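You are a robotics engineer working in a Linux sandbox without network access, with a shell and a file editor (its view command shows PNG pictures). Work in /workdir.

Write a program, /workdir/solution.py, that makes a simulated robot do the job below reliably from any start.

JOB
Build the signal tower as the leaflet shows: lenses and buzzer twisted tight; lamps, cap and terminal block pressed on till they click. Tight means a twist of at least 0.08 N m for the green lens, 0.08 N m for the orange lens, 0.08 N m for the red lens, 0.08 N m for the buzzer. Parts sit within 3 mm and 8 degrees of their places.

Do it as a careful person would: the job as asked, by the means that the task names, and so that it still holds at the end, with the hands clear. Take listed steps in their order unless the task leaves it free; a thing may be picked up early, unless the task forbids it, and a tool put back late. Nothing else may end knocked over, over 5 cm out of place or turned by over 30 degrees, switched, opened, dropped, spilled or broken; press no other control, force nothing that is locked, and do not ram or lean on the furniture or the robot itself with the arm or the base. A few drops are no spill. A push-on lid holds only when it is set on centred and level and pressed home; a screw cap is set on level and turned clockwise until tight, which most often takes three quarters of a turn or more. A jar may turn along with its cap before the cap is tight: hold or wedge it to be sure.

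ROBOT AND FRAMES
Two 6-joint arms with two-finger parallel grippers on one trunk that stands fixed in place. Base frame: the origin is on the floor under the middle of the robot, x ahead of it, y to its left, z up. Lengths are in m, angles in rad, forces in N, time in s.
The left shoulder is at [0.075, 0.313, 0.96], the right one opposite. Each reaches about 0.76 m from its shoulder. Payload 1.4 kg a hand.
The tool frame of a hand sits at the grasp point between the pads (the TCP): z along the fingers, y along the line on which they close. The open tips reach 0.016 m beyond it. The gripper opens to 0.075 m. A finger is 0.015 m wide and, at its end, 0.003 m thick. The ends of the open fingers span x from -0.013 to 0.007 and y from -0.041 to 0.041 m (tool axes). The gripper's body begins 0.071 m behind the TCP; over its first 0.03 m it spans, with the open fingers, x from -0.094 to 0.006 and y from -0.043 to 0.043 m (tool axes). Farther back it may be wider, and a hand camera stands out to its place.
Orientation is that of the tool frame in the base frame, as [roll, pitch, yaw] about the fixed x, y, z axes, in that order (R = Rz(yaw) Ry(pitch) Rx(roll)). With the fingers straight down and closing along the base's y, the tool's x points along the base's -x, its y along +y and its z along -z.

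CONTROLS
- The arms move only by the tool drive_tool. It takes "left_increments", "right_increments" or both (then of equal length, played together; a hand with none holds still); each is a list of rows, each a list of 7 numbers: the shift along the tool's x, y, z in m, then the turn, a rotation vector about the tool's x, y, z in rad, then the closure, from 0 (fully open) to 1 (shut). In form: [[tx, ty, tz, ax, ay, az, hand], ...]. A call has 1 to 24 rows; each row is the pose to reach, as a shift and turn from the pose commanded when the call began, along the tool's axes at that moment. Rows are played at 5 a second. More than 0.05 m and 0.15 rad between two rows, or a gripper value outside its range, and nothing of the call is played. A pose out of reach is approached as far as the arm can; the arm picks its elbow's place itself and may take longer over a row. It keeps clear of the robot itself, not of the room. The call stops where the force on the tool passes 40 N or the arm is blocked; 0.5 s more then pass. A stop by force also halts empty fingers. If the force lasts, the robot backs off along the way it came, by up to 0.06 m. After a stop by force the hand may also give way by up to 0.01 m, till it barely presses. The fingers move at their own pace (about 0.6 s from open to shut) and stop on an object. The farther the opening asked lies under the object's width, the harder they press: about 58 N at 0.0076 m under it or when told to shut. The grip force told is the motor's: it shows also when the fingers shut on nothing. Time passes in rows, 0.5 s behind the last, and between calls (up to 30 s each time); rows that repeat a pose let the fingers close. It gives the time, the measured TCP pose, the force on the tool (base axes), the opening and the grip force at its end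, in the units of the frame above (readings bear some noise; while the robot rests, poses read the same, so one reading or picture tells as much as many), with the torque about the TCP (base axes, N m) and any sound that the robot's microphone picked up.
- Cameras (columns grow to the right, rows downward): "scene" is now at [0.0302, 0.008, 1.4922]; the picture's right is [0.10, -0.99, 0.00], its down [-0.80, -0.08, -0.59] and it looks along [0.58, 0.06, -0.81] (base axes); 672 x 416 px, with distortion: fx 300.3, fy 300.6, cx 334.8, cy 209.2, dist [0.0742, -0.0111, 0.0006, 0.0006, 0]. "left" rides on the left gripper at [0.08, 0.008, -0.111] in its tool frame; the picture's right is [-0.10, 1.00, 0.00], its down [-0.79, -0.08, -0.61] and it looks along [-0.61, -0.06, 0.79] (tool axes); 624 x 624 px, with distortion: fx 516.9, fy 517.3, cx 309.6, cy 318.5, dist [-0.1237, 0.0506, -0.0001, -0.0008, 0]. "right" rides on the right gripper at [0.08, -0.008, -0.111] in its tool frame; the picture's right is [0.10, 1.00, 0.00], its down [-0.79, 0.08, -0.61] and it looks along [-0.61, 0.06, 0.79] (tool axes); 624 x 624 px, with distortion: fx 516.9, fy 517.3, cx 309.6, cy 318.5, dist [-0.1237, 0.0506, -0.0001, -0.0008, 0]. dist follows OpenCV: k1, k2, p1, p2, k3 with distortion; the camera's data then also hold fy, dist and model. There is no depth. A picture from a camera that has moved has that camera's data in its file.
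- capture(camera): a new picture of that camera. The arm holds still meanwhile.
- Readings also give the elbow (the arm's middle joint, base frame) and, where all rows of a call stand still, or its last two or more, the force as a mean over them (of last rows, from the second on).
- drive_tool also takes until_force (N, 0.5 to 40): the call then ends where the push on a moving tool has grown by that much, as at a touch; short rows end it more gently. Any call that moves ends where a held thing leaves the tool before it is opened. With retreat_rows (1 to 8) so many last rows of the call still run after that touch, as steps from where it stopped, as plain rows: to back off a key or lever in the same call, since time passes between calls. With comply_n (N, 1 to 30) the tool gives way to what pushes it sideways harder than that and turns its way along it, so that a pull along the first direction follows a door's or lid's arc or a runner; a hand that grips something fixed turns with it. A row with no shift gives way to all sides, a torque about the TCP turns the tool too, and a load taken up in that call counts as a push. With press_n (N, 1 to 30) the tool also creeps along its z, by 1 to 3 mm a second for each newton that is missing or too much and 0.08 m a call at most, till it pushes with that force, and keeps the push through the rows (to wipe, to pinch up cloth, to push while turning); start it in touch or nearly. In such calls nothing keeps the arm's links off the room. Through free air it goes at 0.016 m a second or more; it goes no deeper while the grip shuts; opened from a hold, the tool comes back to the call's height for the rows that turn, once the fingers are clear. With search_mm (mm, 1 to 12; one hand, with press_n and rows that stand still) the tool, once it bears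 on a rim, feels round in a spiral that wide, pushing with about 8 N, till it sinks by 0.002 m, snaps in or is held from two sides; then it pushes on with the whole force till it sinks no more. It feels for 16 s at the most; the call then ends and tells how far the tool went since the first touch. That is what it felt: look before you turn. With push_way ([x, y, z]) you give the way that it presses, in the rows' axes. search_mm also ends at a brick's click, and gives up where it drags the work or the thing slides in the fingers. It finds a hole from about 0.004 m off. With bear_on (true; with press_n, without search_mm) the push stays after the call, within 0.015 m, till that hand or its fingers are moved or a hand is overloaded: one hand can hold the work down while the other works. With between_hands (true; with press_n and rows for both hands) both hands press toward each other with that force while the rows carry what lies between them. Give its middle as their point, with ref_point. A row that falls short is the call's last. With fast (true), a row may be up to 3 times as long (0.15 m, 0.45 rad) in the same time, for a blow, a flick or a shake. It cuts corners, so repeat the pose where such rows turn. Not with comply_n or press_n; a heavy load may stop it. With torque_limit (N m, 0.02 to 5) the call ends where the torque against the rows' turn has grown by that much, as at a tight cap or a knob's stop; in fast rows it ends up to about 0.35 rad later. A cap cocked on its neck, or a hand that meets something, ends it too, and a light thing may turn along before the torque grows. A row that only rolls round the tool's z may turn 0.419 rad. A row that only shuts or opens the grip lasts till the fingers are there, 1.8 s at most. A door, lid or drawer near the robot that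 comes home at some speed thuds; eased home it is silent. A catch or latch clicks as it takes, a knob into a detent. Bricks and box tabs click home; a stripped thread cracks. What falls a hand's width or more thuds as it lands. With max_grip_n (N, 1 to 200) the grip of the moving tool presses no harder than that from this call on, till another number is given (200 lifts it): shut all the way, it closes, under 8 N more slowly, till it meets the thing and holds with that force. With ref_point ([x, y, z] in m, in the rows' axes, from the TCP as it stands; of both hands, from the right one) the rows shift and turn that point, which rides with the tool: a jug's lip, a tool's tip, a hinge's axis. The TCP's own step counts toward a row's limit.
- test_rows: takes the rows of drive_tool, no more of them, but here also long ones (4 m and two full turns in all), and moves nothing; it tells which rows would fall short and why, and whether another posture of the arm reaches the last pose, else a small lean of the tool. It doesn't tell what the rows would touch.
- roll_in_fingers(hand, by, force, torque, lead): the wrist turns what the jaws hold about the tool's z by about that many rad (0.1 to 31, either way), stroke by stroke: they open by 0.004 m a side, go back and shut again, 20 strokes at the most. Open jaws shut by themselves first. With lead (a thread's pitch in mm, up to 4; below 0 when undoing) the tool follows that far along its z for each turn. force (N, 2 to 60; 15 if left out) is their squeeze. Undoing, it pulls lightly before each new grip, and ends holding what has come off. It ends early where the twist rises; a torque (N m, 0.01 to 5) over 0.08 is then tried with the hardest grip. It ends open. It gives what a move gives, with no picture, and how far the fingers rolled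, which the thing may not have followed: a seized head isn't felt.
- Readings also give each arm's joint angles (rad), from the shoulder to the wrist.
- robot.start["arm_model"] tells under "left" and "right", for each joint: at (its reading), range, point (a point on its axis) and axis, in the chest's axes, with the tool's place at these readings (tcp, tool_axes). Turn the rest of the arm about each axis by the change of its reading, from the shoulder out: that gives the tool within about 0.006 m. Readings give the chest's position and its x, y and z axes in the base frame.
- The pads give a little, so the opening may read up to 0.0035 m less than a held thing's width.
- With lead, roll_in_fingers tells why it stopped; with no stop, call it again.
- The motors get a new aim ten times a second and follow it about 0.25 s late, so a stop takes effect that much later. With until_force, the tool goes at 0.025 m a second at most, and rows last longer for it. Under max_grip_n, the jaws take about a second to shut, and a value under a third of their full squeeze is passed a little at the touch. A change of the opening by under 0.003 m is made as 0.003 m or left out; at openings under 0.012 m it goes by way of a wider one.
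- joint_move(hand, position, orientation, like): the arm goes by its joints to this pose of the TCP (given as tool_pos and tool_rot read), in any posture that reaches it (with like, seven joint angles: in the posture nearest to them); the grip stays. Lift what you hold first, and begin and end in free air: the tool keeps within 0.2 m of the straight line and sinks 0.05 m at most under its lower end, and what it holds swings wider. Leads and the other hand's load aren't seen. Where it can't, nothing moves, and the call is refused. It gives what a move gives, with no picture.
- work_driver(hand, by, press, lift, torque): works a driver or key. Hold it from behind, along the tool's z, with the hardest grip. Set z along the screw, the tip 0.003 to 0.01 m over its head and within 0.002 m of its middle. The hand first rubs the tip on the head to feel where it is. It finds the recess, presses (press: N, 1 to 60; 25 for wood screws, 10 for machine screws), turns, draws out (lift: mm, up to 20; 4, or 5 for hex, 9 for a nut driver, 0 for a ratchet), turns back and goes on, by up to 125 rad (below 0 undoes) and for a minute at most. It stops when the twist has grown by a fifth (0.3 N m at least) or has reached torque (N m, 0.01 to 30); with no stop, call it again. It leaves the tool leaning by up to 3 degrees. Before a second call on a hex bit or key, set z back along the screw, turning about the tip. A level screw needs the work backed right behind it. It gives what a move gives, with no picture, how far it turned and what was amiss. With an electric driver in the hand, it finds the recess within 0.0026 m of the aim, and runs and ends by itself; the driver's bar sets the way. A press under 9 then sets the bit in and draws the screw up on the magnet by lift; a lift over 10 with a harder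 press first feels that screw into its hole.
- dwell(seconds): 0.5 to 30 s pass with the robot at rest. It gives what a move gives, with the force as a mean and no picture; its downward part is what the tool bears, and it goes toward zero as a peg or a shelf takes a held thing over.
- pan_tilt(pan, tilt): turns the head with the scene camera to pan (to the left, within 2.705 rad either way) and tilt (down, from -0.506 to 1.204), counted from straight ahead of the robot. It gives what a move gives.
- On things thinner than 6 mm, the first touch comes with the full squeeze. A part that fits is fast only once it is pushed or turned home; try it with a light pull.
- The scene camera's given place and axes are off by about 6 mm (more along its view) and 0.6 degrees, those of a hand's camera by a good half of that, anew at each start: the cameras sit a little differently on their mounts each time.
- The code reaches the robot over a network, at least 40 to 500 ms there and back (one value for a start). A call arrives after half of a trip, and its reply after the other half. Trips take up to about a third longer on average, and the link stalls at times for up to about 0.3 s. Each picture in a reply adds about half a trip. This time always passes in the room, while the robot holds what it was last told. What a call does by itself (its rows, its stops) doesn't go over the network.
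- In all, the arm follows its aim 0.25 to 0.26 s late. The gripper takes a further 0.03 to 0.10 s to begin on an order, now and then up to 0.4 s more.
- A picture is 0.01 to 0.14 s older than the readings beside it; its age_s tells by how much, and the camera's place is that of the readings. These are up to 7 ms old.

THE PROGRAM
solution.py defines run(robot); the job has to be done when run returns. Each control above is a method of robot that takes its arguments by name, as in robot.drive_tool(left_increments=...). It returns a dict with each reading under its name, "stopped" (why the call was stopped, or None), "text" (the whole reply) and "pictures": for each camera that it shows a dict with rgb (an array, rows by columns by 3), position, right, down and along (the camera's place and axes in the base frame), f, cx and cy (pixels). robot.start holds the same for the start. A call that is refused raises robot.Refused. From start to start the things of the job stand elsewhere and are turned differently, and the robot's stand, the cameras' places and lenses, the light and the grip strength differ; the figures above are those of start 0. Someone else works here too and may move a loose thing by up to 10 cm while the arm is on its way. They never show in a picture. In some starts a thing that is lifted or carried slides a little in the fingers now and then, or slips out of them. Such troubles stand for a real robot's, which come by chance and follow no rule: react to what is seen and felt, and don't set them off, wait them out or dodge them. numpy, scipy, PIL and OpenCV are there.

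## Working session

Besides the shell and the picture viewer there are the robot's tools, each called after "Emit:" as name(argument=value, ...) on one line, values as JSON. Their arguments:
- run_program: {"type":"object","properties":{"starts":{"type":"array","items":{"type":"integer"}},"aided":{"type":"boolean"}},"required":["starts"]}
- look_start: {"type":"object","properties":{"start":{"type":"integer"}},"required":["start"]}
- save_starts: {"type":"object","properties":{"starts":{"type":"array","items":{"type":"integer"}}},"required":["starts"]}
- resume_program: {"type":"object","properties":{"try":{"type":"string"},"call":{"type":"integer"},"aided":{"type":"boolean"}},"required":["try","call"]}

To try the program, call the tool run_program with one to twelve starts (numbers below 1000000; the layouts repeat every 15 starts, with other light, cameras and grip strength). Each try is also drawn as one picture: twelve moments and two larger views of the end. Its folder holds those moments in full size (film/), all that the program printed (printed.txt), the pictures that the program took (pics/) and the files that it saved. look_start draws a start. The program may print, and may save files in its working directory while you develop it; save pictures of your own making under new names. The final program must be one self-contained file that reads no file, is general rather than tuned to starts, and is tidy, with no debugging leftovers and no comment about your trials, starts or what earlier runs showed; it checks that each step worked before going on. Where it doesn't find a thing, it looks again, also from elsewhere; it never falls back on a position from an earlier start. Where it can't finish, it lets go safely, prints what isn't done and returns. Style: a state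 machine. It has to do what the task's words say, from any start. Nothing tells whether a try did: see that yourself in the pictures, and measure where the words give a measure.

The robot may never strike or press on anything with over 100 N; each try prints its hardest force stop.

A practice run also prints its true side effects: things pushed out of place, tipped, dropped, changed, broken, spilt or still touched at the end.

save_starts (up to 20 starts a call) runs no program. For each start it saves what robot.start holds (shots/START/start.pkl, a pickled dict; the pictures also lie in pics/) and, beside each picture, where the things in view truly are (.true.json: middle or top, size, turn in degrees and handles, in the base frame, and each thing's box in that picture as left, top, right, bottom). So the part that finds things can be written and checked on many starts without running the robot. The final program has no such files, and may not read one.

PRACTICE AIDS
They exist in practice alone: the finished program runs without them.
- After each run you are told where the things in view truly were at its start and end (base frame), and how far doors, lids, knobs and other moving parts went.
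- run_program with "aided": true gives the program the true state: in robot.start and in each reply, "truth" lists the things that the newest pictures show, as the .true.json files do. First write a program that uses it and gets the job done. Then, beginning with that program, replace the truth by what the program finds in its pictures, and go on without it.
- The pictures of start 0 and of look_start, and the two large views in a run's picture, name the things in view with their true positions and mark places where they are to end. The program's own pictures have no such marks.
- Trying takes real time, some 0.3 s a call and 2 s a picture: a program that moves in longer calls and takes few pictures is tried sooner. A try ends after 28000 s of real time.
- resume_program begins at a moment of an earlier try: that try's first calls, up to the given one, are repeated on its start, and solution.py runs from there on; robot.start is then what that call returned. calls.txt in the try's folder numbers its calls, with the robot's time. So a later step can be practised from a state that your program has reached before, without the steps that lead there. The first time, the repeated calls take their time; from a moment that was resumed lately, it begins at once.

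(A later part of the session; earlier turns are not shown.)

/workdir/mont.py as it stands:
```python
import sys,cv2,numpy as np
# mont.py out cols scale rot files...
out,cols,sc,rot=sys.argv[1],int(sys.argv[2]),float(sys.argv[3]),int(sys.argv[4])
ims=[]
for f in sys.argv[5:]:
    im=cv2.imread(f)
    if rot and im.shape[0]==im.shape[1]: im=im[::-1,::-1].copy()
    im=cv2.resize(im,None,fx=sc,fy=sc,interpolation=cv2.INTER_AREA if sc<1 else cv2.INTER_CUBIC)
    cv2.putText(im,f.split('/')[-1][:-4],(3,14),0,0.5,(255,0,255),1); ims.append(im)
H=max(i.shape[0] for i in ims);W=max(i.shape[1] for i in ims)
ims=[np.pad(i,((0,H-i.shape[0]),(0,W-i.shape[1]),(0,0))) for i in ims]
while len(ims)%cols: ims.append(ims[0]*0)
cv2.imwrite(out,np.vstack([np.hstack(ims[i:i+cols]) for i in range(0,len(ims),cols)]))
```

View /workdir/tmp/a.png

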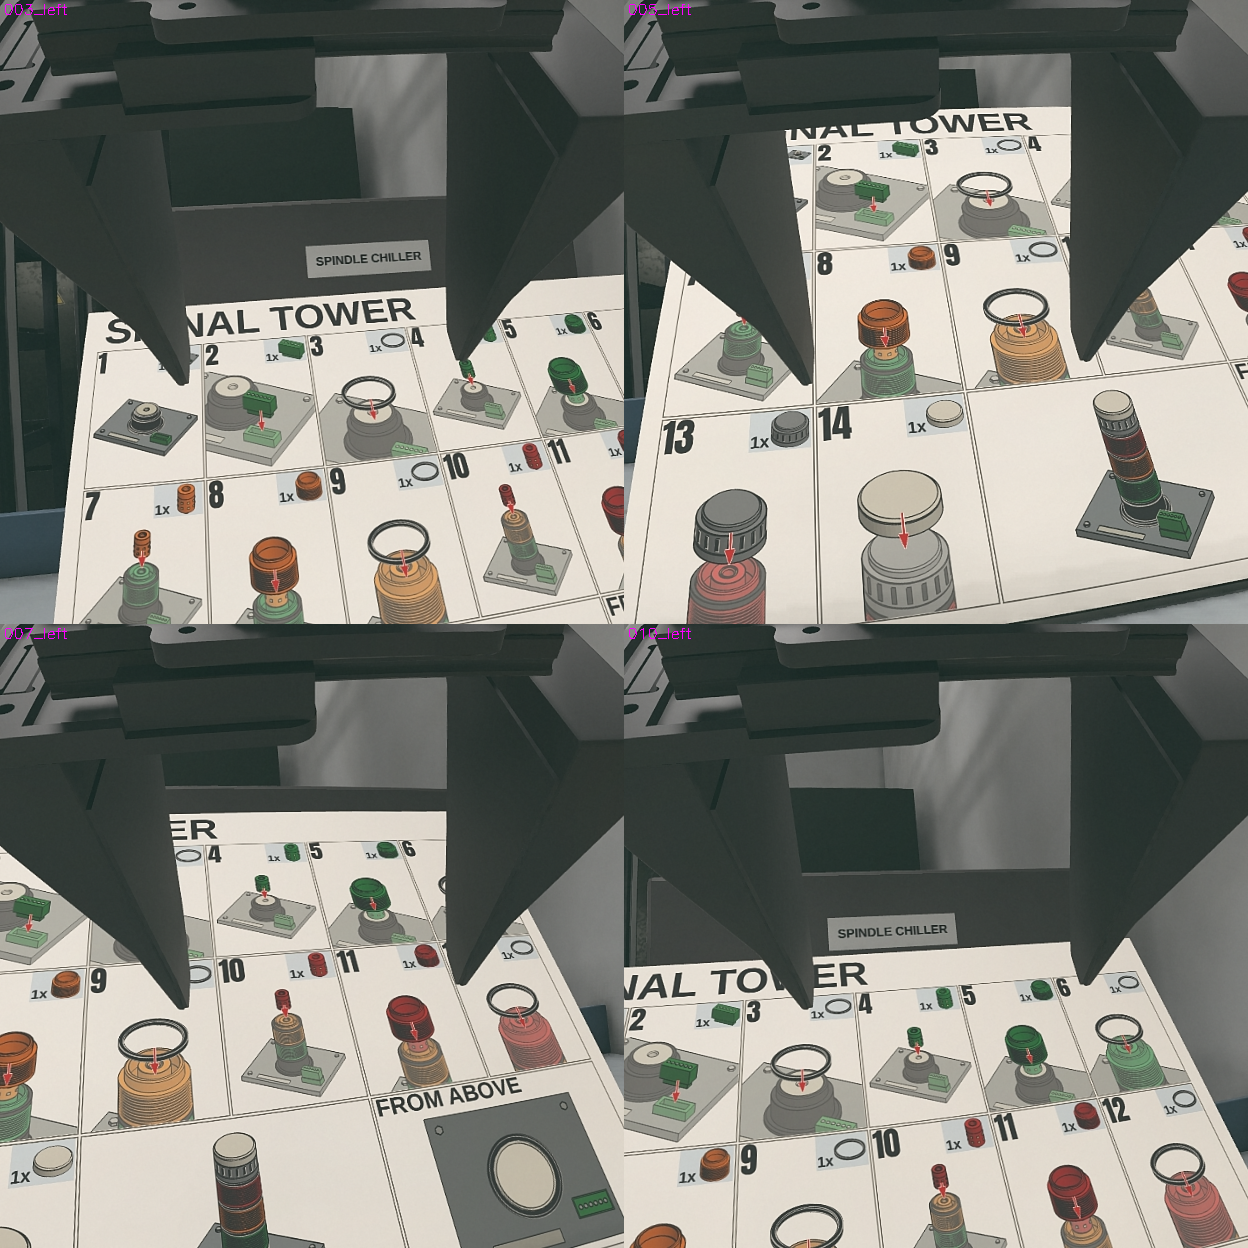

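View /workdir/tmp/b.png

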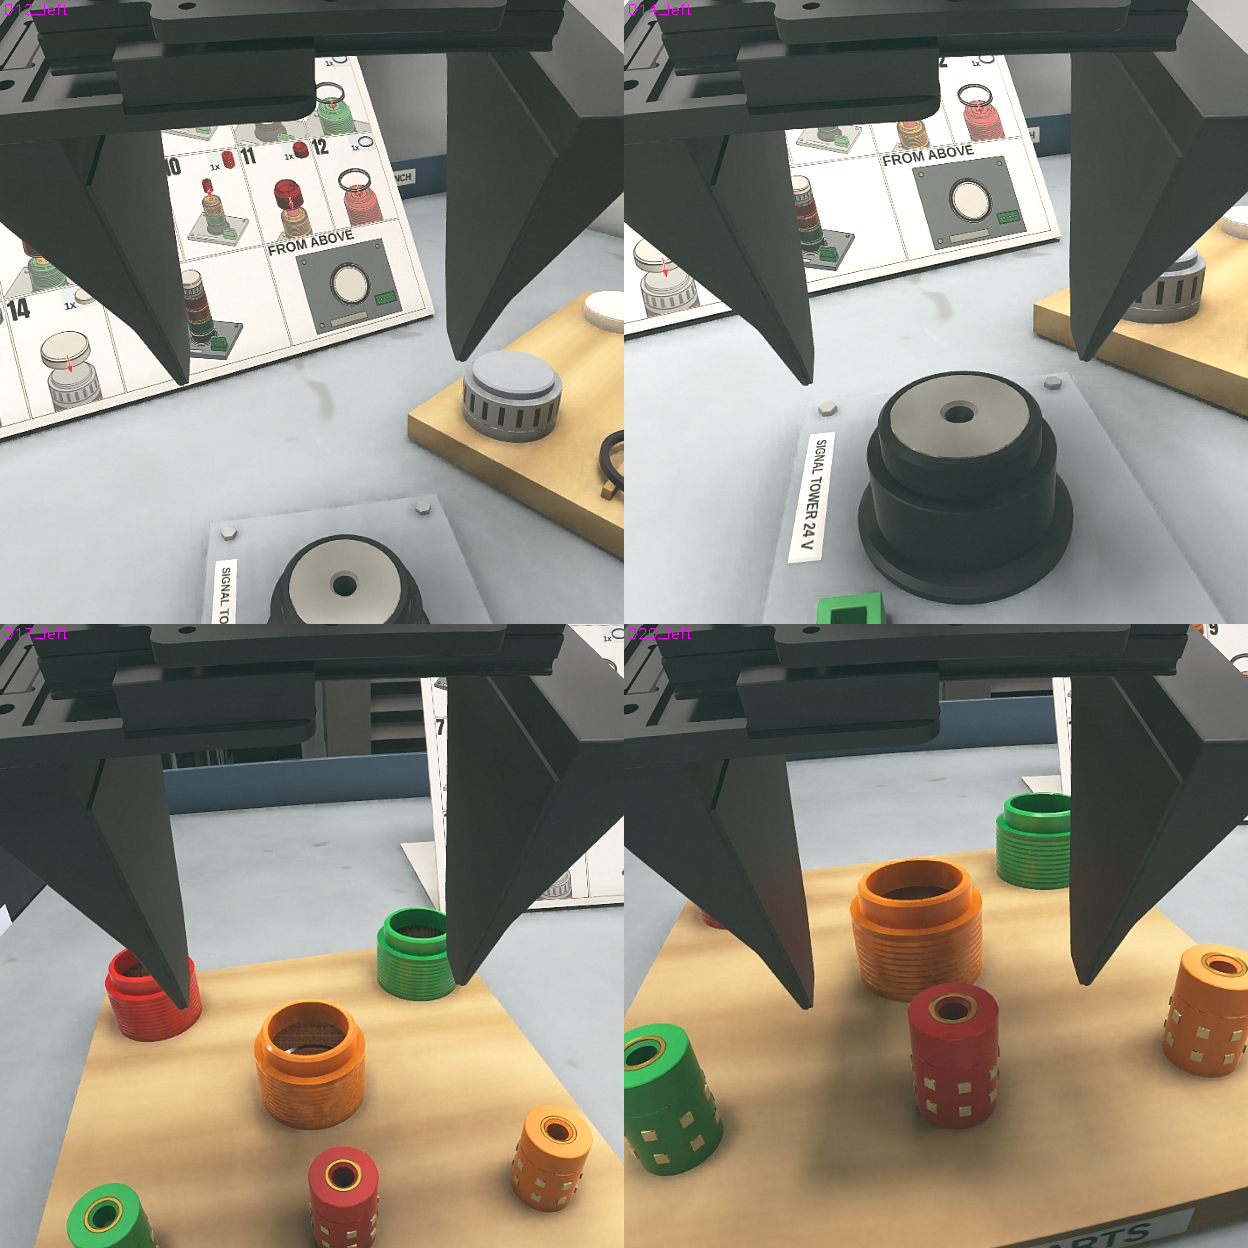

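View /workdir/tmp/c.png

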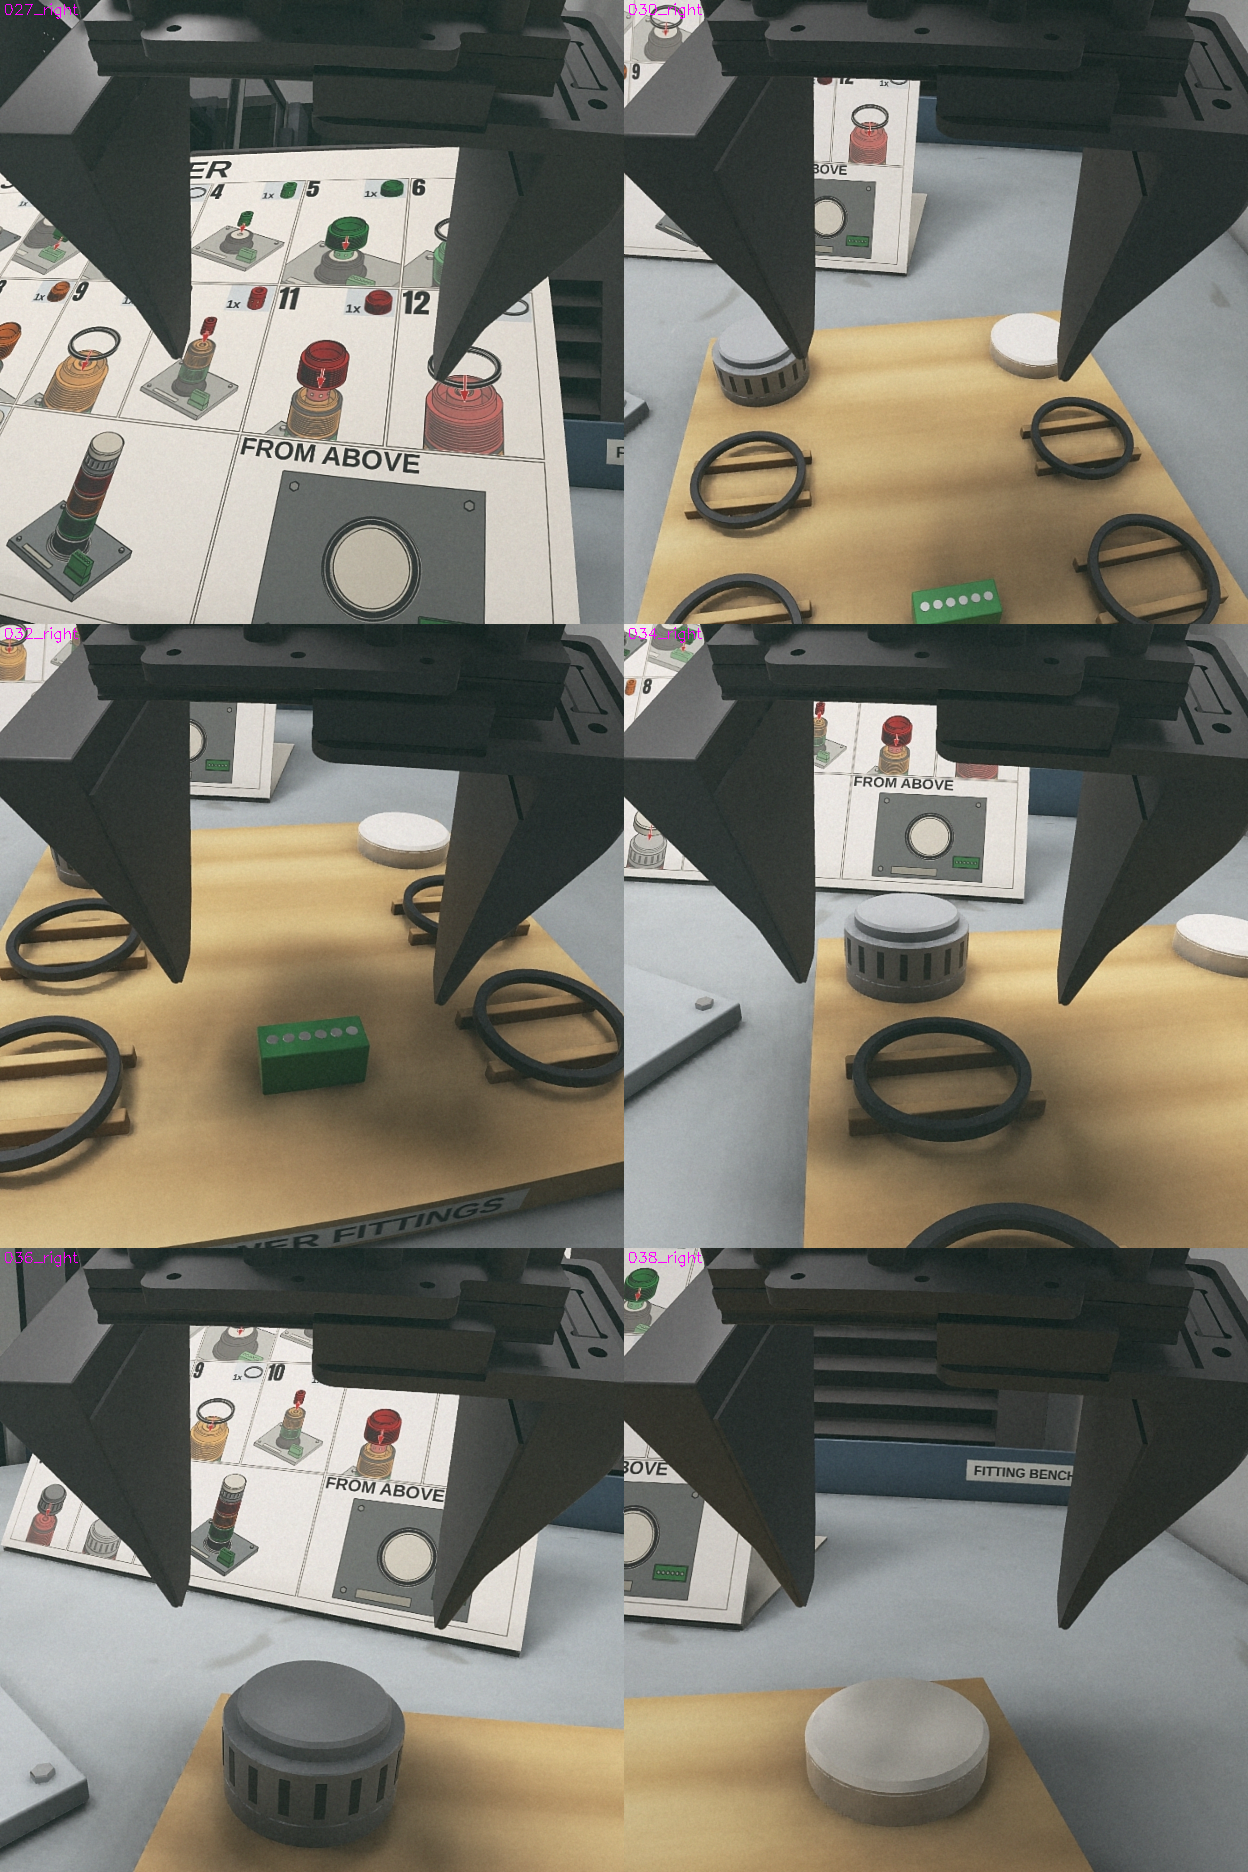

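```bash
cd /workdir; cat > solution.py <<'EOF'
import numpy as np, pickle
from scipy.spatial.transform import Rotation as Rot
np.set_printoptions(precision=1,suppress=True,linewidth=150)
def tool_R(yaw=0.0, pitch=0.0):
    R0=np.diag([-1.,1,-1])
    return Rot.from_euler('z',yaw).as_matrix()@Rot.from_euler('y',-pitch).as_matrix()@R0
def run(robot):
    cmd={}; g={'left':0,'right':0}
    def rep(tag,h,r):
        p,R=cmd[h]; Rm=Rot.from_euler('xyz',r[h+'_tool_rot']).as_matrix()
        print(tag,r['time'],'err mm',(np.array(r[h+'_tool_pos'])-p)*1e3,'mrad',Rot.from_matrix(Rm@R.T).as_rotvec()*1e3,'F',r[h+'_wrist_force'],r[h+'_joint angles'],r['stopped'])
    def jm(h,p,R):
        r=robot.joint_move(hand=h,position=list(map(float,p)),orientation=Rot.from_matrix(R).as_euler('xyz').tolist())
        cmd[h]=(np.array(p,float),R); rep('jm',h,r)
    def mv(h,d,n=1,hold=0,**k):
        p,R=cmd[h]; d=np.array(d,float); l=R.T@d
        rows=[[*(l*(i+1)/n),0,0,0,g[h]] for i in range(n)]; rows+=rows[-1:]*hold
        r=robot.drive_tool(**{h+'_increments':np.array(rows).tolist()},**k); cmd[h]=(p+d,R); rep('mv %s'%(d*1e3),h,r); return r
    def dw(h,t): rep('dwell',h,robot.dwell(seconds=t))
    jm('left',[0.528,0.088,0.9],tool_R(-0.4,0.65))
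    for i in range(3): dw('left',0.5)
    dw('left',2); dw('left',3)
    for d in ([1,0,0],[1,0,0],[1,0,0],[-1,0,0],[-1,0,0],[0,1,0],[0,1,0],[0,-1,0],[0,-1,0],[0,0,-1],[0,0,-1],[0,0,1]):
        mv('left',np.array(d)*1e-3)
    dw('left',1)
    mv('left',[0,0,-0.02],2); dw('left',0.5); dw('left',0.5); dw('left',1); dw('left',2)
    mv('left',[0,0,-0.02],6,4); dw('left',0.5); dw('left',1)
    mv('left',[0,0,-0.02],20); dw('left',0.5); dw('left',1)
    robot.capture(camera='left')
    mv('left',[0,0,-0.065],6,3); robot.capture(camera='left')
    g['left']=1
    r=mv('left',[0,0,0],1,6,max_grip_n=20); print(r['text'])
    robot.capture(camera='left')
    r=mv('left',[0,0,0.012],6,2); 
    r=robot.capture(camera='scene'); print([t for t in r['truth'] if t['name']=='tower foot'])
    robot.capture(camera='left')
    mv('left',[0,0,-0.012],6,2); g['left']=0; mv('left',[0,0,0],1,4); mv('left',[0,0,0.1],6)
EOF
```

```text
(no output)
```

Emit:
run_program(starts=[0], aided=true)

```text
start 0: the program ran to its end; ended at 57 s after 41 calls; force stops 0; side effects: none; picture: runs/004_start0/film.png
truly, at the start (base frame, m): tower foot middle [0.528, 0.088, 0.765], turned 159.0 degrees; joint ring middle [0.44, -0.107, 0.769], turned -76.0 degrees; joint ring middle [0.483, -0.278, 0.769], turned -76.0 degrees; joint ring middle [0.517, -0.088, 0.769], turned -76.0 degrees; joint ring middle [0.561, -0.258, 0.769], turned -76.0 degrees; green lamp middle [0.474, 0.488, 0.774], turned -84.0 degrees; green lens middle [0.657, 0.33, 0.781], turned -84.0 degrees; orange lamp middle [0.492, 0.313, 0.774], turned -84.0 degrees; orange lens middle [0.563, 0.409, 0.781], turned -84.0 degrees; red lamp middle [0.483, 0.4, 0.774], turned -84.0 degrees; red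 lens middle [0.638, 0.505, 0.781], turned -84.0 degrees; buzzer middle [0.6, -0.067, 0.776], turned -76.0 degrees; tower cap middle [0.643, -0.238, 0.767], turned -76.0 degrees; terminal block middle [0.461, -0.192, 0.765], turned -76.0 degrees; tower fittings board middle [0.539, -0.173, 0.753], turned -76.0 degrees; tower parts board middle [0.563, 0.409, 0.75], turned -84.0 degrees
truly, at the end (base frame, m): tower foot middle [0.528, 0.088, 0.765], turned 159.0 degrees; joint ring middle [0.44, -0.107, 0.769], turned -76.0 degrees; joint ring middle [0.483, -0.278, 0.769], turned -76.0 degrees; joint ring middle [0.517, -0.088, 0.769], turned -76.0 degrees; joint ring middle [0.561, -0.258, 0.769], turned -76.0 degrees; orange lamp middle [0.492, 0.313, 0.774], turned -84.0 degrees; orange lens middle [0.563, 0.409, 0.781], turned -84.0 degrees; buzzer middle [0.6, -0.067, 0.776], turned -76.0 degrees; tower cap middle [0.643, -0.238, 0.767], turned -76.0 degrees; terminal block middle [0.461, -0.192, 0.765], turned -76.0 degrees; tower fittings board middle [0.539, -0.173, 0.753], turned -76.0 degrees; signal tower leaflet middle [0.861, 0.069, 0.873], turned -91.0 degrees; tower parts board middle [0.563, 0.409, 0.75], turned -84.0 degrees
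 -0.4  2.1] mrad [-1.5 -2.6  0.2] F [0.3, -0.8, 1.2] [0.429, 0.609, 0.0, 1.6, 0.279, 1.588, 0.023] None
dwell 35.1 err mm [-0.6 -0.4  2. ] mrad [-1.5 -2.6  0.2] F [0.4, 0.1, 0.3] [0.429, 0.609, 0.0, 1.6, 0.279, 1.588, 0.023] None
mv [  0.   0. -20.] 39.8 err mm [0.1 0.3 3.7] mrad [-2.4 -4.4  1. ] F [0.3, -0.7, 1.3] [0.428, 0.639, 0.0, 1.632, 0.216, 1.588, 0.023] None
dwell 40.8 err mm [0.3 0.  2.5] mrad [-2.4 -4.4  1. ] F [-0.5, 0.0, 0.8] [0.428, 0.642, 0.0, 1.632, 0.213, 1.588, 0.024] None
dwell 42.4 err mm [0.3 0.  2.4] mrad [-2.4 -4.4  1. ] F [-0.2, 0.2, 1.1] [0.428, 0.642, 0.0, 1.632, 0.213, 1.588, 0.024] None
mv [  0.   0. -65.] 45.0 err mm [ 0.6 -0.4  3.5] mrad [-2.4 -4.4  1. ] F [1.2, 0.0, 0.8] [0.429, 0.773, 0.0, 1.696, 0.019, 1.588, 0.024] None
mv [0. 0. 0.] 48.7 err mm [-0.1 -1.   2.3] mrad [-4.2 -2.6 -1.8] F [0.6, -0.1, -0.2] [0.429, 0.775, 0.0, 1.698, 0.014, 1.585, 0.023] None
time: 48.7
left_tool_pos: [0.5289, 0.087, 0.7763]
left_tool_rot: [-3.138, 0.654, 2.742]
left_wrist_force: [0.6, -0.1, -0.2]
left_mean force: [-0.21, 0.08, 0.44]
left_ft_torque: [-0.03, 0.04, 0.02]
left_grip_width: 0.0558
left_grip_force: 17.6
left_joint angles: [0.429, 0.775, 0.0, 1.698, 0.014, 1.585, 0.023]
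left_elbow: [0.246, 0.2147, 1.149]
right_tool_pos: [0.286, -0.4258, 0.9646]
right_tool_rot: [-3.129, 0.002, 3.139]
right_wrist_force: [0.8, 0.1, 0.5]
right_mean force: [0.04, -0.1, -0.13]
right_ft_torque: [-0.02, 0.02, -0.01]
right_grip_width: 0.0749
right_grip_force: 0.1
right_joint angles: [-0.431, 0.094, 0.0, 1.789, 1.253, 1.581, -0.429]
right_elbow: [0.1009, -0.3191, 1.2232]
left joints allow a turn about the tool's z of: [2.094, -2.094]
chest position: [-0.0001, -0.0, 0.9601]
chest axes: [[1.0, 0.0, 0.0], [0.0, 1.0, 0.0], [0.0, 0.0, 1.0]]
head pan, tilt: [0.105, 0.942]
mv [ 0.  0. 12.] 51.1 err mm [-0.3 -0.8 -8.9] mrad [-5.3 -1.  -3. ] F [1.9, -1.4, -5.2] [0.428, 0.773, 0.0, 1.696, 0.019, 1.583, 0.023] None
[{'name': 'tower foot', 'centre': [0.528, 0.088, 0.765], 'size': [0.15, 0.12, 0.051], 'yaw': 159.0, 'tilt': 0, 'foot_top_z': [0.74, 0.791]}]
mv [  0.   0. -12.] 53.6 err mm [-0.1 -1.   2. ] mrad [-5.3 -1.  -3. ] F [-1.8, 0.9, 0.8] [0.429, 0.775, 0.0, 1.696, 0.016, 1.583, 0.023] None
mv [0. 0. 0.] 55.4 err mm [-0.2 -1.1  2.1] mrad [-3.8 -1.6 -3.8] F [-0.9, 1.2, -0.7] [0.429, 0.775, 0.0, 1.696, 0.016, 1.585, 0.023] None
mv [  0.   0. 100.] 57.2 err mm [-0.2  0.1 -5. ] mrad [ 2.   5.6 -3.8] F [-0.8, 0.7, -1.6] [0.428, 0.604, 0.0, 1.571, 0.325, 1.585, 0.019] None
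```

```bash
cd /workdir; head -34 runs/004_start0/printed.txt
```

```text
jm 1.6 err mm [-0.5 -2.   2.6] mrad [-2.  -3.5 -2. ] F [5.7, -2.8, 0.3] [0.433, 0.553, 0.0, 1.515, 0.417, 1.588, 0.024] None
dwell 2.7 err mm [-0.5 -0.9  2. ] mrad [-1.6 -2.6 -2. ] F [-1.4, 0.2, 0.3] [0.431, 0.555, 0.0, 1.515, 0.419, 1.588, 0.024] None
dwell 3.8 err mm [-0.5 -0.9  2. ] mrad [-1.6 -2.6 -2. ] F [-0.6, 0.5, 0.1] [0.431, 0.555, 0.0, 1.515, 0.419, 1.588, 0.024] None
dwell 4.8 err mm [-0.5 -0.9  1.9] mrad [-1.6 -2.6 -2. ] F [-0.5, -0.1, -0.2] [0.431, 0.555, 0.0, 1.515, 0.419, 1.588, 0.024] None
dwell 7.4 err mm [-0.4 -0.9  1.9] mrad [-1.6 -2.6 -2. ] F [-1.1, 0.3, -0.4] [0.431, 0.555, 0.0, 1.515, 0.419, 1.588, 0.024] None
dwell 11.0 err mm [-0.4 -0.8  1.9] mrad [-0.7 -2.9  0.8] F [-1.0, -0.6, 0.8] [0.431, 0.555, 0.0, 1.515, 0.419, 1.588, 0.024] None
mv [1. 0. 0.] 11.8 err mm [-1.1 -0.6  1.5] mrad [-0.7 -2.9  0.8] F [-1.7, 0.1, -0.1] [0.429, 0.557, 0.0, 1.515, 0.419, 1.588, 0.024] None
mv [1. 0. 0.] 12.7 err mm [-0.3 -1.1  2.1] mrad [-0.7 -2.9  0.8] F [-2.7, 0.3, -0.1] [0.429, 0.562, 0.0, 1.504, 0.424, 1.588, 0.024] None
mv [1. 0. 0.] 13.4 err mm [-1.8 -2.   2.1] mrad [-0.7 -2.9 -3.2] F [3.8, -2.3, 1.1] [0.431, 0.562, 0.0, 1.504, 0.422, 1.588, 0.023] None
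mv [-1.  0.  0.] 14.2 err mm [ 0.1 -0.3  1.6] mrad [-1.6 -2.6  0. ] F [0.6, -0.7, 0.7] [0.428, 0.562, 0.0, 1.504, 0.421, 1.588, 0.023] None
mv [-1.  0.  0.] 15.1 err mm [-0.1 -0.7  0.5] mrad [ 0.  -1.1  0.8] F [0.9, -0.6, 1.5] [0.429, 0.562, 0.0, 1.51, 0.419, 1.588, 0.023] None
mv [0. 1. 0.] 15.9 err mm [ 0.4 -0.6  0.4] mrad [ 0.  -1.1  2.8] F [3.3, -0.8, -0.2] [0.428, 0.562, 0.0, 1.51, 0.419, 1.588, 0.023] None
mv [0. 1. 0.] 16.7 err mm [ 0.3 -1.7  0.2] mrad [ 0.  -1.1  2.8] F [1.5, -0.4, 0.1] [0.428, 0.562, 0.0, 1.51, 0.419, 1.588, 0.023] None
mv [ 0. -1.  0.] 17.5 err mm [ 0.4 -0.6  0.1] mrad [0.8 0.7 2.8] F [1.2, -1.8, 1.2] [0.428, 0.564, 0.0, 1.51, 0.419, 1.588, 0.023] None
mv [ 0. -1.  0.] 18.3 err mm [-0.5 -0.6 -0.5] mrad [0.8 0.7 0.8] F [2.4, -0.6, 0.4] [0.429, 0.562, 0.0, 1.511, 0.419, 1.588, 0.023] None
mv [ 0.  0. -1.] 19.1 err mm [-0.1 -0.4  0.6] mrad [ 0.  -1.1  0.8] F [-0.4, -0.7, -0.7] [0.429, 0.564, 0.0, 1.511, 0.415, 1.588, 0.023] None
mv [ 0.  0. -1.] 19.9 err mm [-0.1 -0.5  1.3] mrad [ 0.  -1.1  0.8] F [0.8, -0.4, 1.5] [0.429, 0.562, 0.0, 1.513, 0.414, 1.588, 0.023] None
mv [0. 0. 1.] 20.7 err mm [-0.1 -0.6  0.3] mrad [ 0.  -1.1  0.8] F [0.7, -0.4, 0.2] [0.429, 0.562, 0.0, 1.513, 0.414, 1.588, 0.023] None
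dwell 22.3 err mm [-0.1 -0.6  0.3] mrad [ 0.  -1.1  0.8] F [0.1, -0.1, 0.7] [0.429, 0.562, 0.0, 1.513, 0.414, 1.588, 0.023] None
mv [  0.   0. -20.] 23.4 err mm [-0.5 -0.5  2. ] mrad [-1.5 -4.8  0.8] F [-5.2, 2.3, -0.4] [0.429, 0.579, 0.0, 1.564, 0.344, 1.588, 0.023] None
dwell 24.5 err mm [-0.2  0.   2.1] mrad [-1.5 -4.8  0.8] F [-0.7, -0.3, 0.2] [0.428, 0.581, 0.0, 1.564, 0.344, 1.588, 0.023] None
dwell 25.6 err mm [-0.2  0.   2.1] mrad [-1.5 -4.8  0.8] F [-1.6, 0.1, 0.5] [0.428, 0.581, 0.0, 1.564, 0.344, 1.588, 0.023] None
dwell 27.2 err mm [-0.2  0.   2.1] mrad [-1.5 -4.8  0.8] F [-0.1, 0.0, 0.4] [0.428, 0.581, 0.0, 1.564, 0.344, 1.588, 0.023] None
dwell 29.8 err mm [-0.2  0.1  2. ] mrad [-1.5 -4.8  2.8] F [-0.6, -0.3, 1.6] [0.428, 0.581, 0.0, 1.564, 0.344, 1.588, 0.023] None
mv [  0.   0. -20.] 32.4 err mm [-0.5 -0.4  2.1] mrad [-1.5 -2.6  0.2] F [1.7, -0.8, 1.0] [0.429, 0.609, 0.0, 1.6, 0.279, 1.588, 0.023] None
dwell 33.5 err mm [-0.6 -0.4  2.1] mrad [-1.5 -2.6  0.2] F [0.3, -0.8, 1.2] [0.429, 0.609, 0.0, 1.6, 0.279, 1.588, 0.023] None
dwell 35.1 err mm [-0.6 -0.4  2. ] mrad [-1.5 -2.6  0.2] F [0.4, 0.1, 0.3] [0.429, 0.609, 0.0, 1.6, 0.279, 1.588, 0.023] None
mv [  0.   0. -20.] 39.8 err mm [0.1 0.3 3.7] mrad [-2.4 -4.4  1. ] F [0.3, -0.7, 1.3] [0.428, 0.639, 0.0, 1.632, 0.216, 1.588, 0.023] None
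dwell 40.8 err mm [0.3 0.  2.5] mrad [-2.4 -4.4  1. ] F [-0.5, 0.0, 0.8] [0.428, 0.642, 0.0, 1.632, 0.213, 1.588, 0.024] None
dwell 42.4 err mm [0.3 0.  2.4] mrad [-2.4 -4.4  1. ] F [-0.2, 0.2, 1.1] [0.428, 0.642, 0.0, 1.632, 0.213, 1.588, 0.024] None
mv [  0.   0. -65.] 45.0 err mm [ 0.6 -0.4  3.5] mrad [-2.4 -4.4  1. ] F [1.2, 0.0, 0.8] [0.429, 0.773, 0.0, 1.696, 0.019, 1.588, 0.024] None
mv [0. 0. 0.] 48.7 err mm [-0.1 -1.   2.3] mrad [-4.2 -2.6 -1.8] F [0.6, -0.1, -0.2] [0.429, 0.775, 0.0, 1.698, 0.014, 1.585, 0.023] None
time: 48.7
left_tool_pos: [0.5289, 0.087, 0.7763]
```

```bash
cd /workdir; cat > crop.py <<'EOF'
import sys,cv2,numpy as np
# crop.py out cols scale gamma file:x0,y0,x1,y1 ... (coordinates in the upright picture)
out,cols,sc,gam=sys.argv[1],int(sys.argv[2]),float(sys.argv[3]),float(sys.argv[4])
ims=[]
for a in sys.argv[5:]:
    f,b=a.split(':'); x0,y0,x1,y1=map(int,b.split(','))
    im=cv2.imread(f)
    if im.shape[0]==im.shape[1]: im=im[::-1,::-1]
    im=cv2.resize(im[y0:y1,x0:x1].copy(),None,fx=sc,fy=sc,interpolation=cv2.INTER_CUBIC)
    ims.append((255*(im/255.)**gam).astype(np.uint8))
H=max(i.shape[0] for i in ims);W=max(i.shape[1] for i in ims)
ims=[np.pad(i,((0,H-i.shape[0]),(0,W-i.shape[1]),(0,0))) for i in ims]
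while len(ims)%cols: ims.append(ims[0]*0)
cv2.imwrite(out,np.vstack([np.hstack(ims[i:i+cols]) for i in range(0,len(ims),cols)]))
EOF
ls runs/004_start0/pics/*.png; f=($(ls runs/004_start0/pics/*left.png | grep -v 000_)); python3 mont.py tmp/a.png 2 1 1 ${f[@]:0:4}; python3 crop.py tmp/b.png 2 2.5 0.7 runs/003_start0/pics/014_left.png:170,350,470,624 runs/003_start0/pics/020_left.png:200,220,450,520
```

```text
runs/004_start0/pics/000_left.png
runs/004_start0/pics/000_right.png
runs/004_start0/pics/000_scene.png
runs/004_start0/pics/038_left.png
runs/004_start0/pics/040_left.png
runs/004_start0/pics/043_left.png
runs/004_start0/pics/045_scene.png
runs/004_start0/pics/046_left.png
```

View /workdir/tmp/a.png

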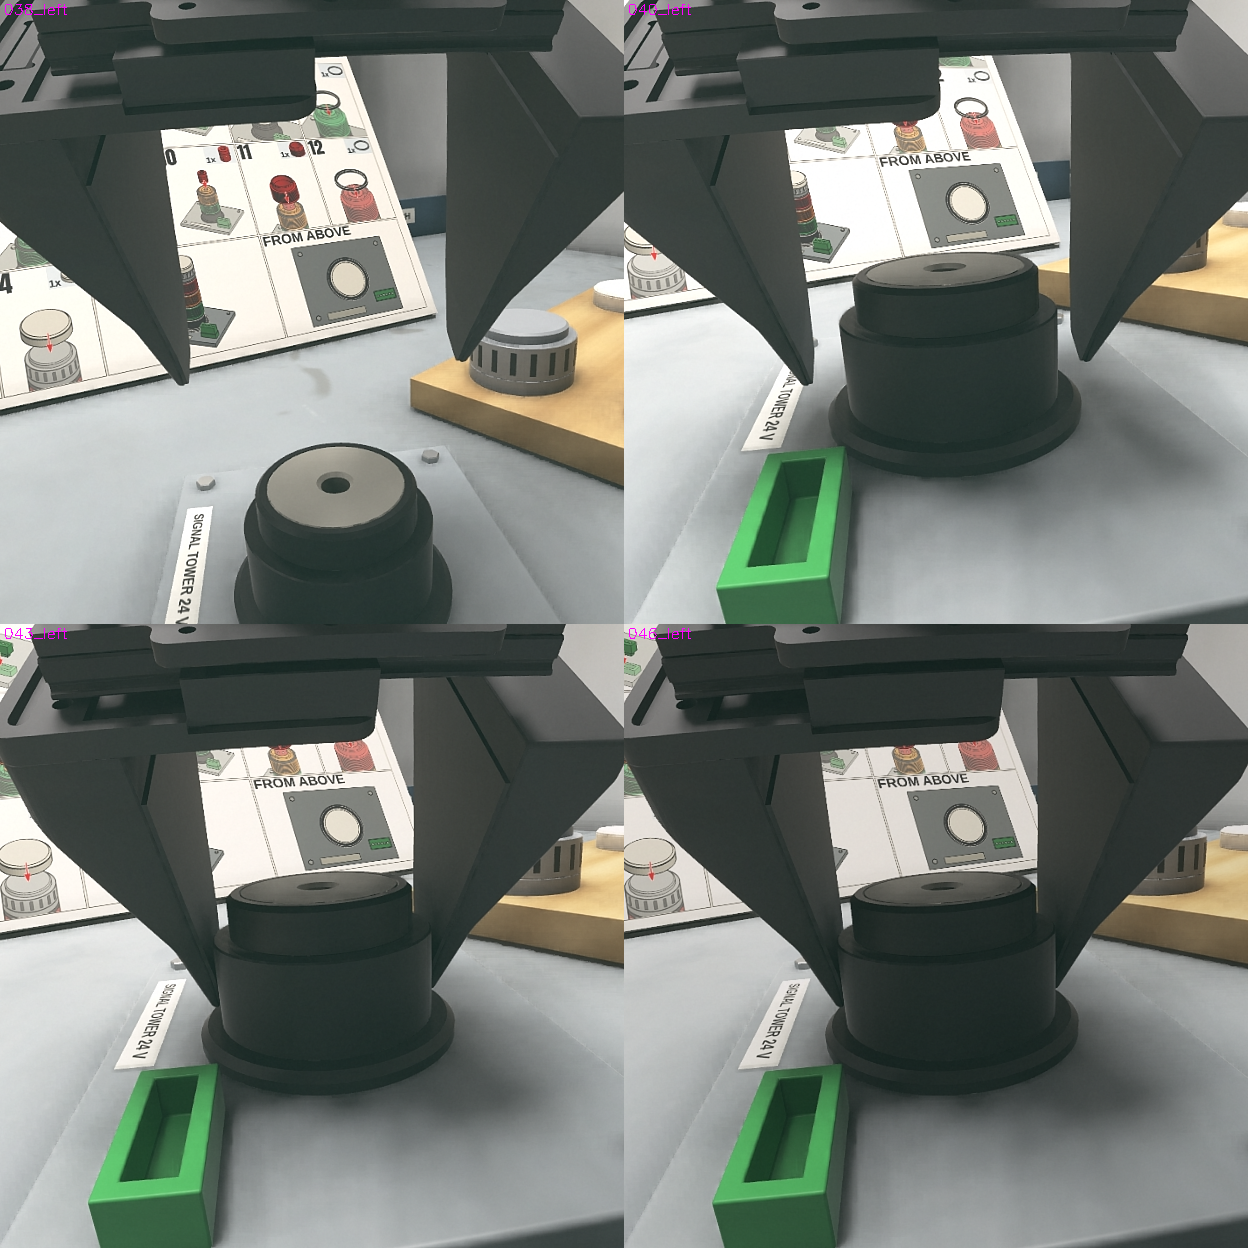

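View /workdir/tmp/b.png

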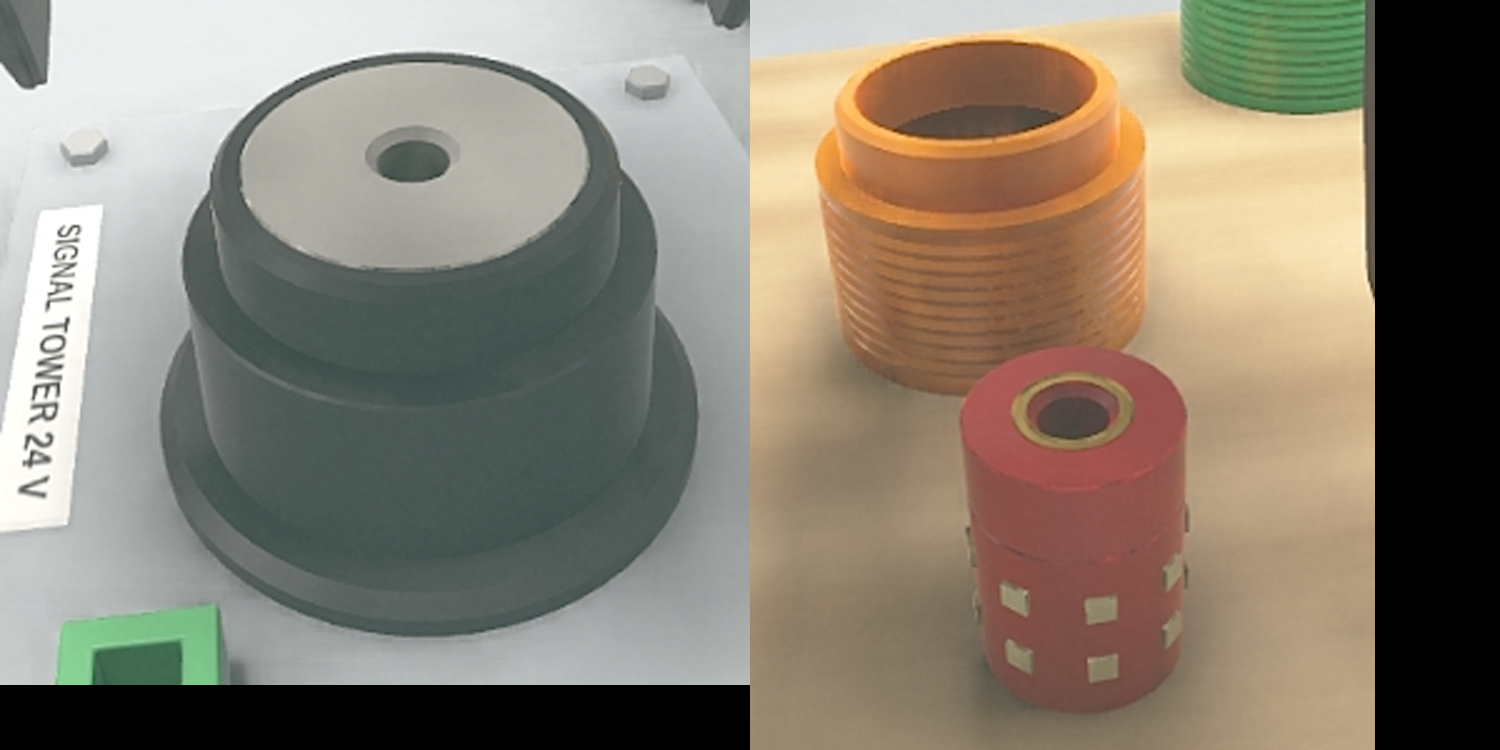

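```bash
cd /workdir; cat > devlib.py <<'EOF'
import numpy as np, pickle, cv2
from scipy.spatial.transform import Rotation as Rot
np.set_printoptions(precision=1,suppress=True,linewidth=170)
def tool_R(yaw=0.0, pitch=0.0):
    R0=np.diag([-1.,1,-1])
    return Rot.from_euler('z',yaw).as_matrix()@Rot.from_euler('y',-pitch).as_matrix()@R0
BASE={'left':np.array([0.06,0.3]),'right':np.array([0.06,-0.3])}
def az(h,p): return np.arctan2(p[1]-BASE[h][1],p[0]-BASE[h][0])
class Dev:
    def __init__(s,robot):
        s.r=robot; s.last=robot.start; s.cmd={h:s.meas(h) for h in BASE}; s.g={h:0 for h in BASE}; s.log=[]
        s.truth={}
        for t in robot.start.get('truth',[]): s.truth.setdefault(t['name'],[]).append(t)
    def meas(s,h): return np.array(s.last[h+'_tool_pos']),Rot.from_euler('xyz',s.last[h+'_tool_rot']).as_matrix()
    def rep(s,tag,h,r):
        s.last=r; p,R=s.cmd[h]; pm,Rm=s.meas(h)
        extra=[l for l in r['text'].split('\n') if not l.startswith(('left_','right_','chest','head','time','left joints','right joints'))]
        print(tag,h[0],r['time'],'p',pm*1e3,'err',(pm-p)*1e3,Rot.from_matrix(Rm@R.T).as_rotvec()*1e3,'F',r[h+'_wrist_force'],'T',r[h+'_ft_torque'],'w',r[h+'_grip_width'],r[h+'_grip_force'],r['stopped'] or '',extra or '')
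    def jm(s,h,p,R):
        try: r=s.r.joint_move(hand=h,position=list(map(float,p)),orientation=Rot.from_matrix(R).as_euler('xyz').tolist())
        except s.r.Refused as e: print('refused',p,e); return
        s.cmd[h]=(np.array(p,float),R); s.rep('jm',h,r)
    def to(s,h,p1,R1=None,n=None,hold=0,g=None,**k):
        p,R=s.cmd[h]; R1=R if R1 is None else R1; p1=np.array(p1,float)
        l=R.T@(p1-p); w=Rot.from_matrix(R.T@R1).as_rotvec()
        if g is not None: s.g[h]=g
        n=n or max(1,int(np.ceil(max(np.linalg.norm(l)/0.025,np.linalg.norm(w)/0.12))))
        rows=[[*(l*(i+1)/n),*(w*(i+1)/n),s.g[h]] for i in range(n)]; rows+=rows[-1:]*hold
        r=s.r.drive_tool(**{h+'_increments':np.array(rows).tolist()},**k); s.cmd[h]=(p1,R1); s.rep('to',h,r)
        if r['stopped']: s.cmd[h]=s.meas(h)
        return r
    def mv(s,h,d,**k): return s.to(h,s.cmd[h][0]+np.array(d),**k)
    def grip(s,h,g,**k): return s.mv(h,[0,0,0],g=g,hold=k.pop('hold',1),**k)
    def dw(s,h,t): s.rep('dwell',h,s.r.dwell(seconds=t))
    def cap(s,c,tag=''):
        r=s.r.capture(camera=c); pic=r['pictures'][c]
        s.log.append(dict(cam=c,tag=tag,pic=pic,read={k:v for k,v in s.last.items() if k not in('pictures',)},truth=r.get('truth')))
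        return pic
    def save(s): pickle.dump(dict(log=s.log,start={k:v for k,v in s.r.start.items()}),open('log.pkl','wb'))
    def at(s,name,i=0): return np.array(s.truth[name][i]['centre'])
EOF
cat > exp.py <<'EOF'
def run(robot):
    d=Dev(robot); L,Rr='left','right'
    f=d.at('tower foot'); R=tool_R(az(L,f),0.6)
    d.jm(L,[f[0],f[1],0.87],R); d.to(L,[f[0],f[1],0.773],hold=2); d.grip(L,1,max_grip_n=40,hold=4)
    d.mv(L,[0,0,0.03],n=8,hold=2); d.cap('scene'); print([t for t in d.log[-1]['truth'] if t['name']=='tower foot'])
    d.mv(L,[0,0,-0.03],n=8,hold=2); d.grip(L,0); d.mv(L,[0,0,0.1])
    def show(h,name,z,yaw=None,force=15,pitch=0.6):
        o=Rr if h==L else L; sg=1 if h==L else -1
        p=d.at(name); R=tool_R(az(h,p) if yaw is None else yaw,pitch)
        d.jm(h,[p[0],p[1],z+0.08],R); d.to(h,[p[0],p[1],z+0.035],hold=2); d.cap(h,name+' above'); d.to(h,[p[0],p[1],z],hold=2); d.cap(h,name+' open')
        d.grip(h,1,max_grip_n=force,hold=4); d.cap(h,name+' shut'); d.mv(h,[0,0,0.10],n=6); d.cap(h,name+' held')
        if 'ring' not in name:
            d.jm(o,[0.45,-sg*0.12,0.95],tool_R(sg*1.0,0.9))
            d.jm(h,[0.5,sg*0.0,1.0],tool_R(-sg*1.0,1.5)); d.cap(o,name+' under'); d.cap(h,name+' held2')
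            d.jm(h,[p[0],p[1],z+0.1],R); d.jm(o,[0.35,-sg*0.35,0.98],tool_R(0,0.4))
        d.to(h,[p[0],p[1],z+0.02],hold=2); d.to(h,[p[0],p[1],z-0.002],n=6,hold=2); d.grip(h,0); d.mv(h,[0,0,0.1])
    show(L,'red lamp',0.785); show(L,'orange lens',0.78)
    d.jm(L,[0.35,0.35,0.98],tool_R(0,0.4))
    show(Rr,'terminal block',0.778,yaw=np.radians(14)); show(Rr,'joint ring',0.775); show(Rr,'buzzer',0.778,pitch=0.65); show(Rr,'tower cap',0.776,pitch=0.65)
    d.save()
EOF
cat devlib.py exp.py > solution.py
```

```text
(no output)
```

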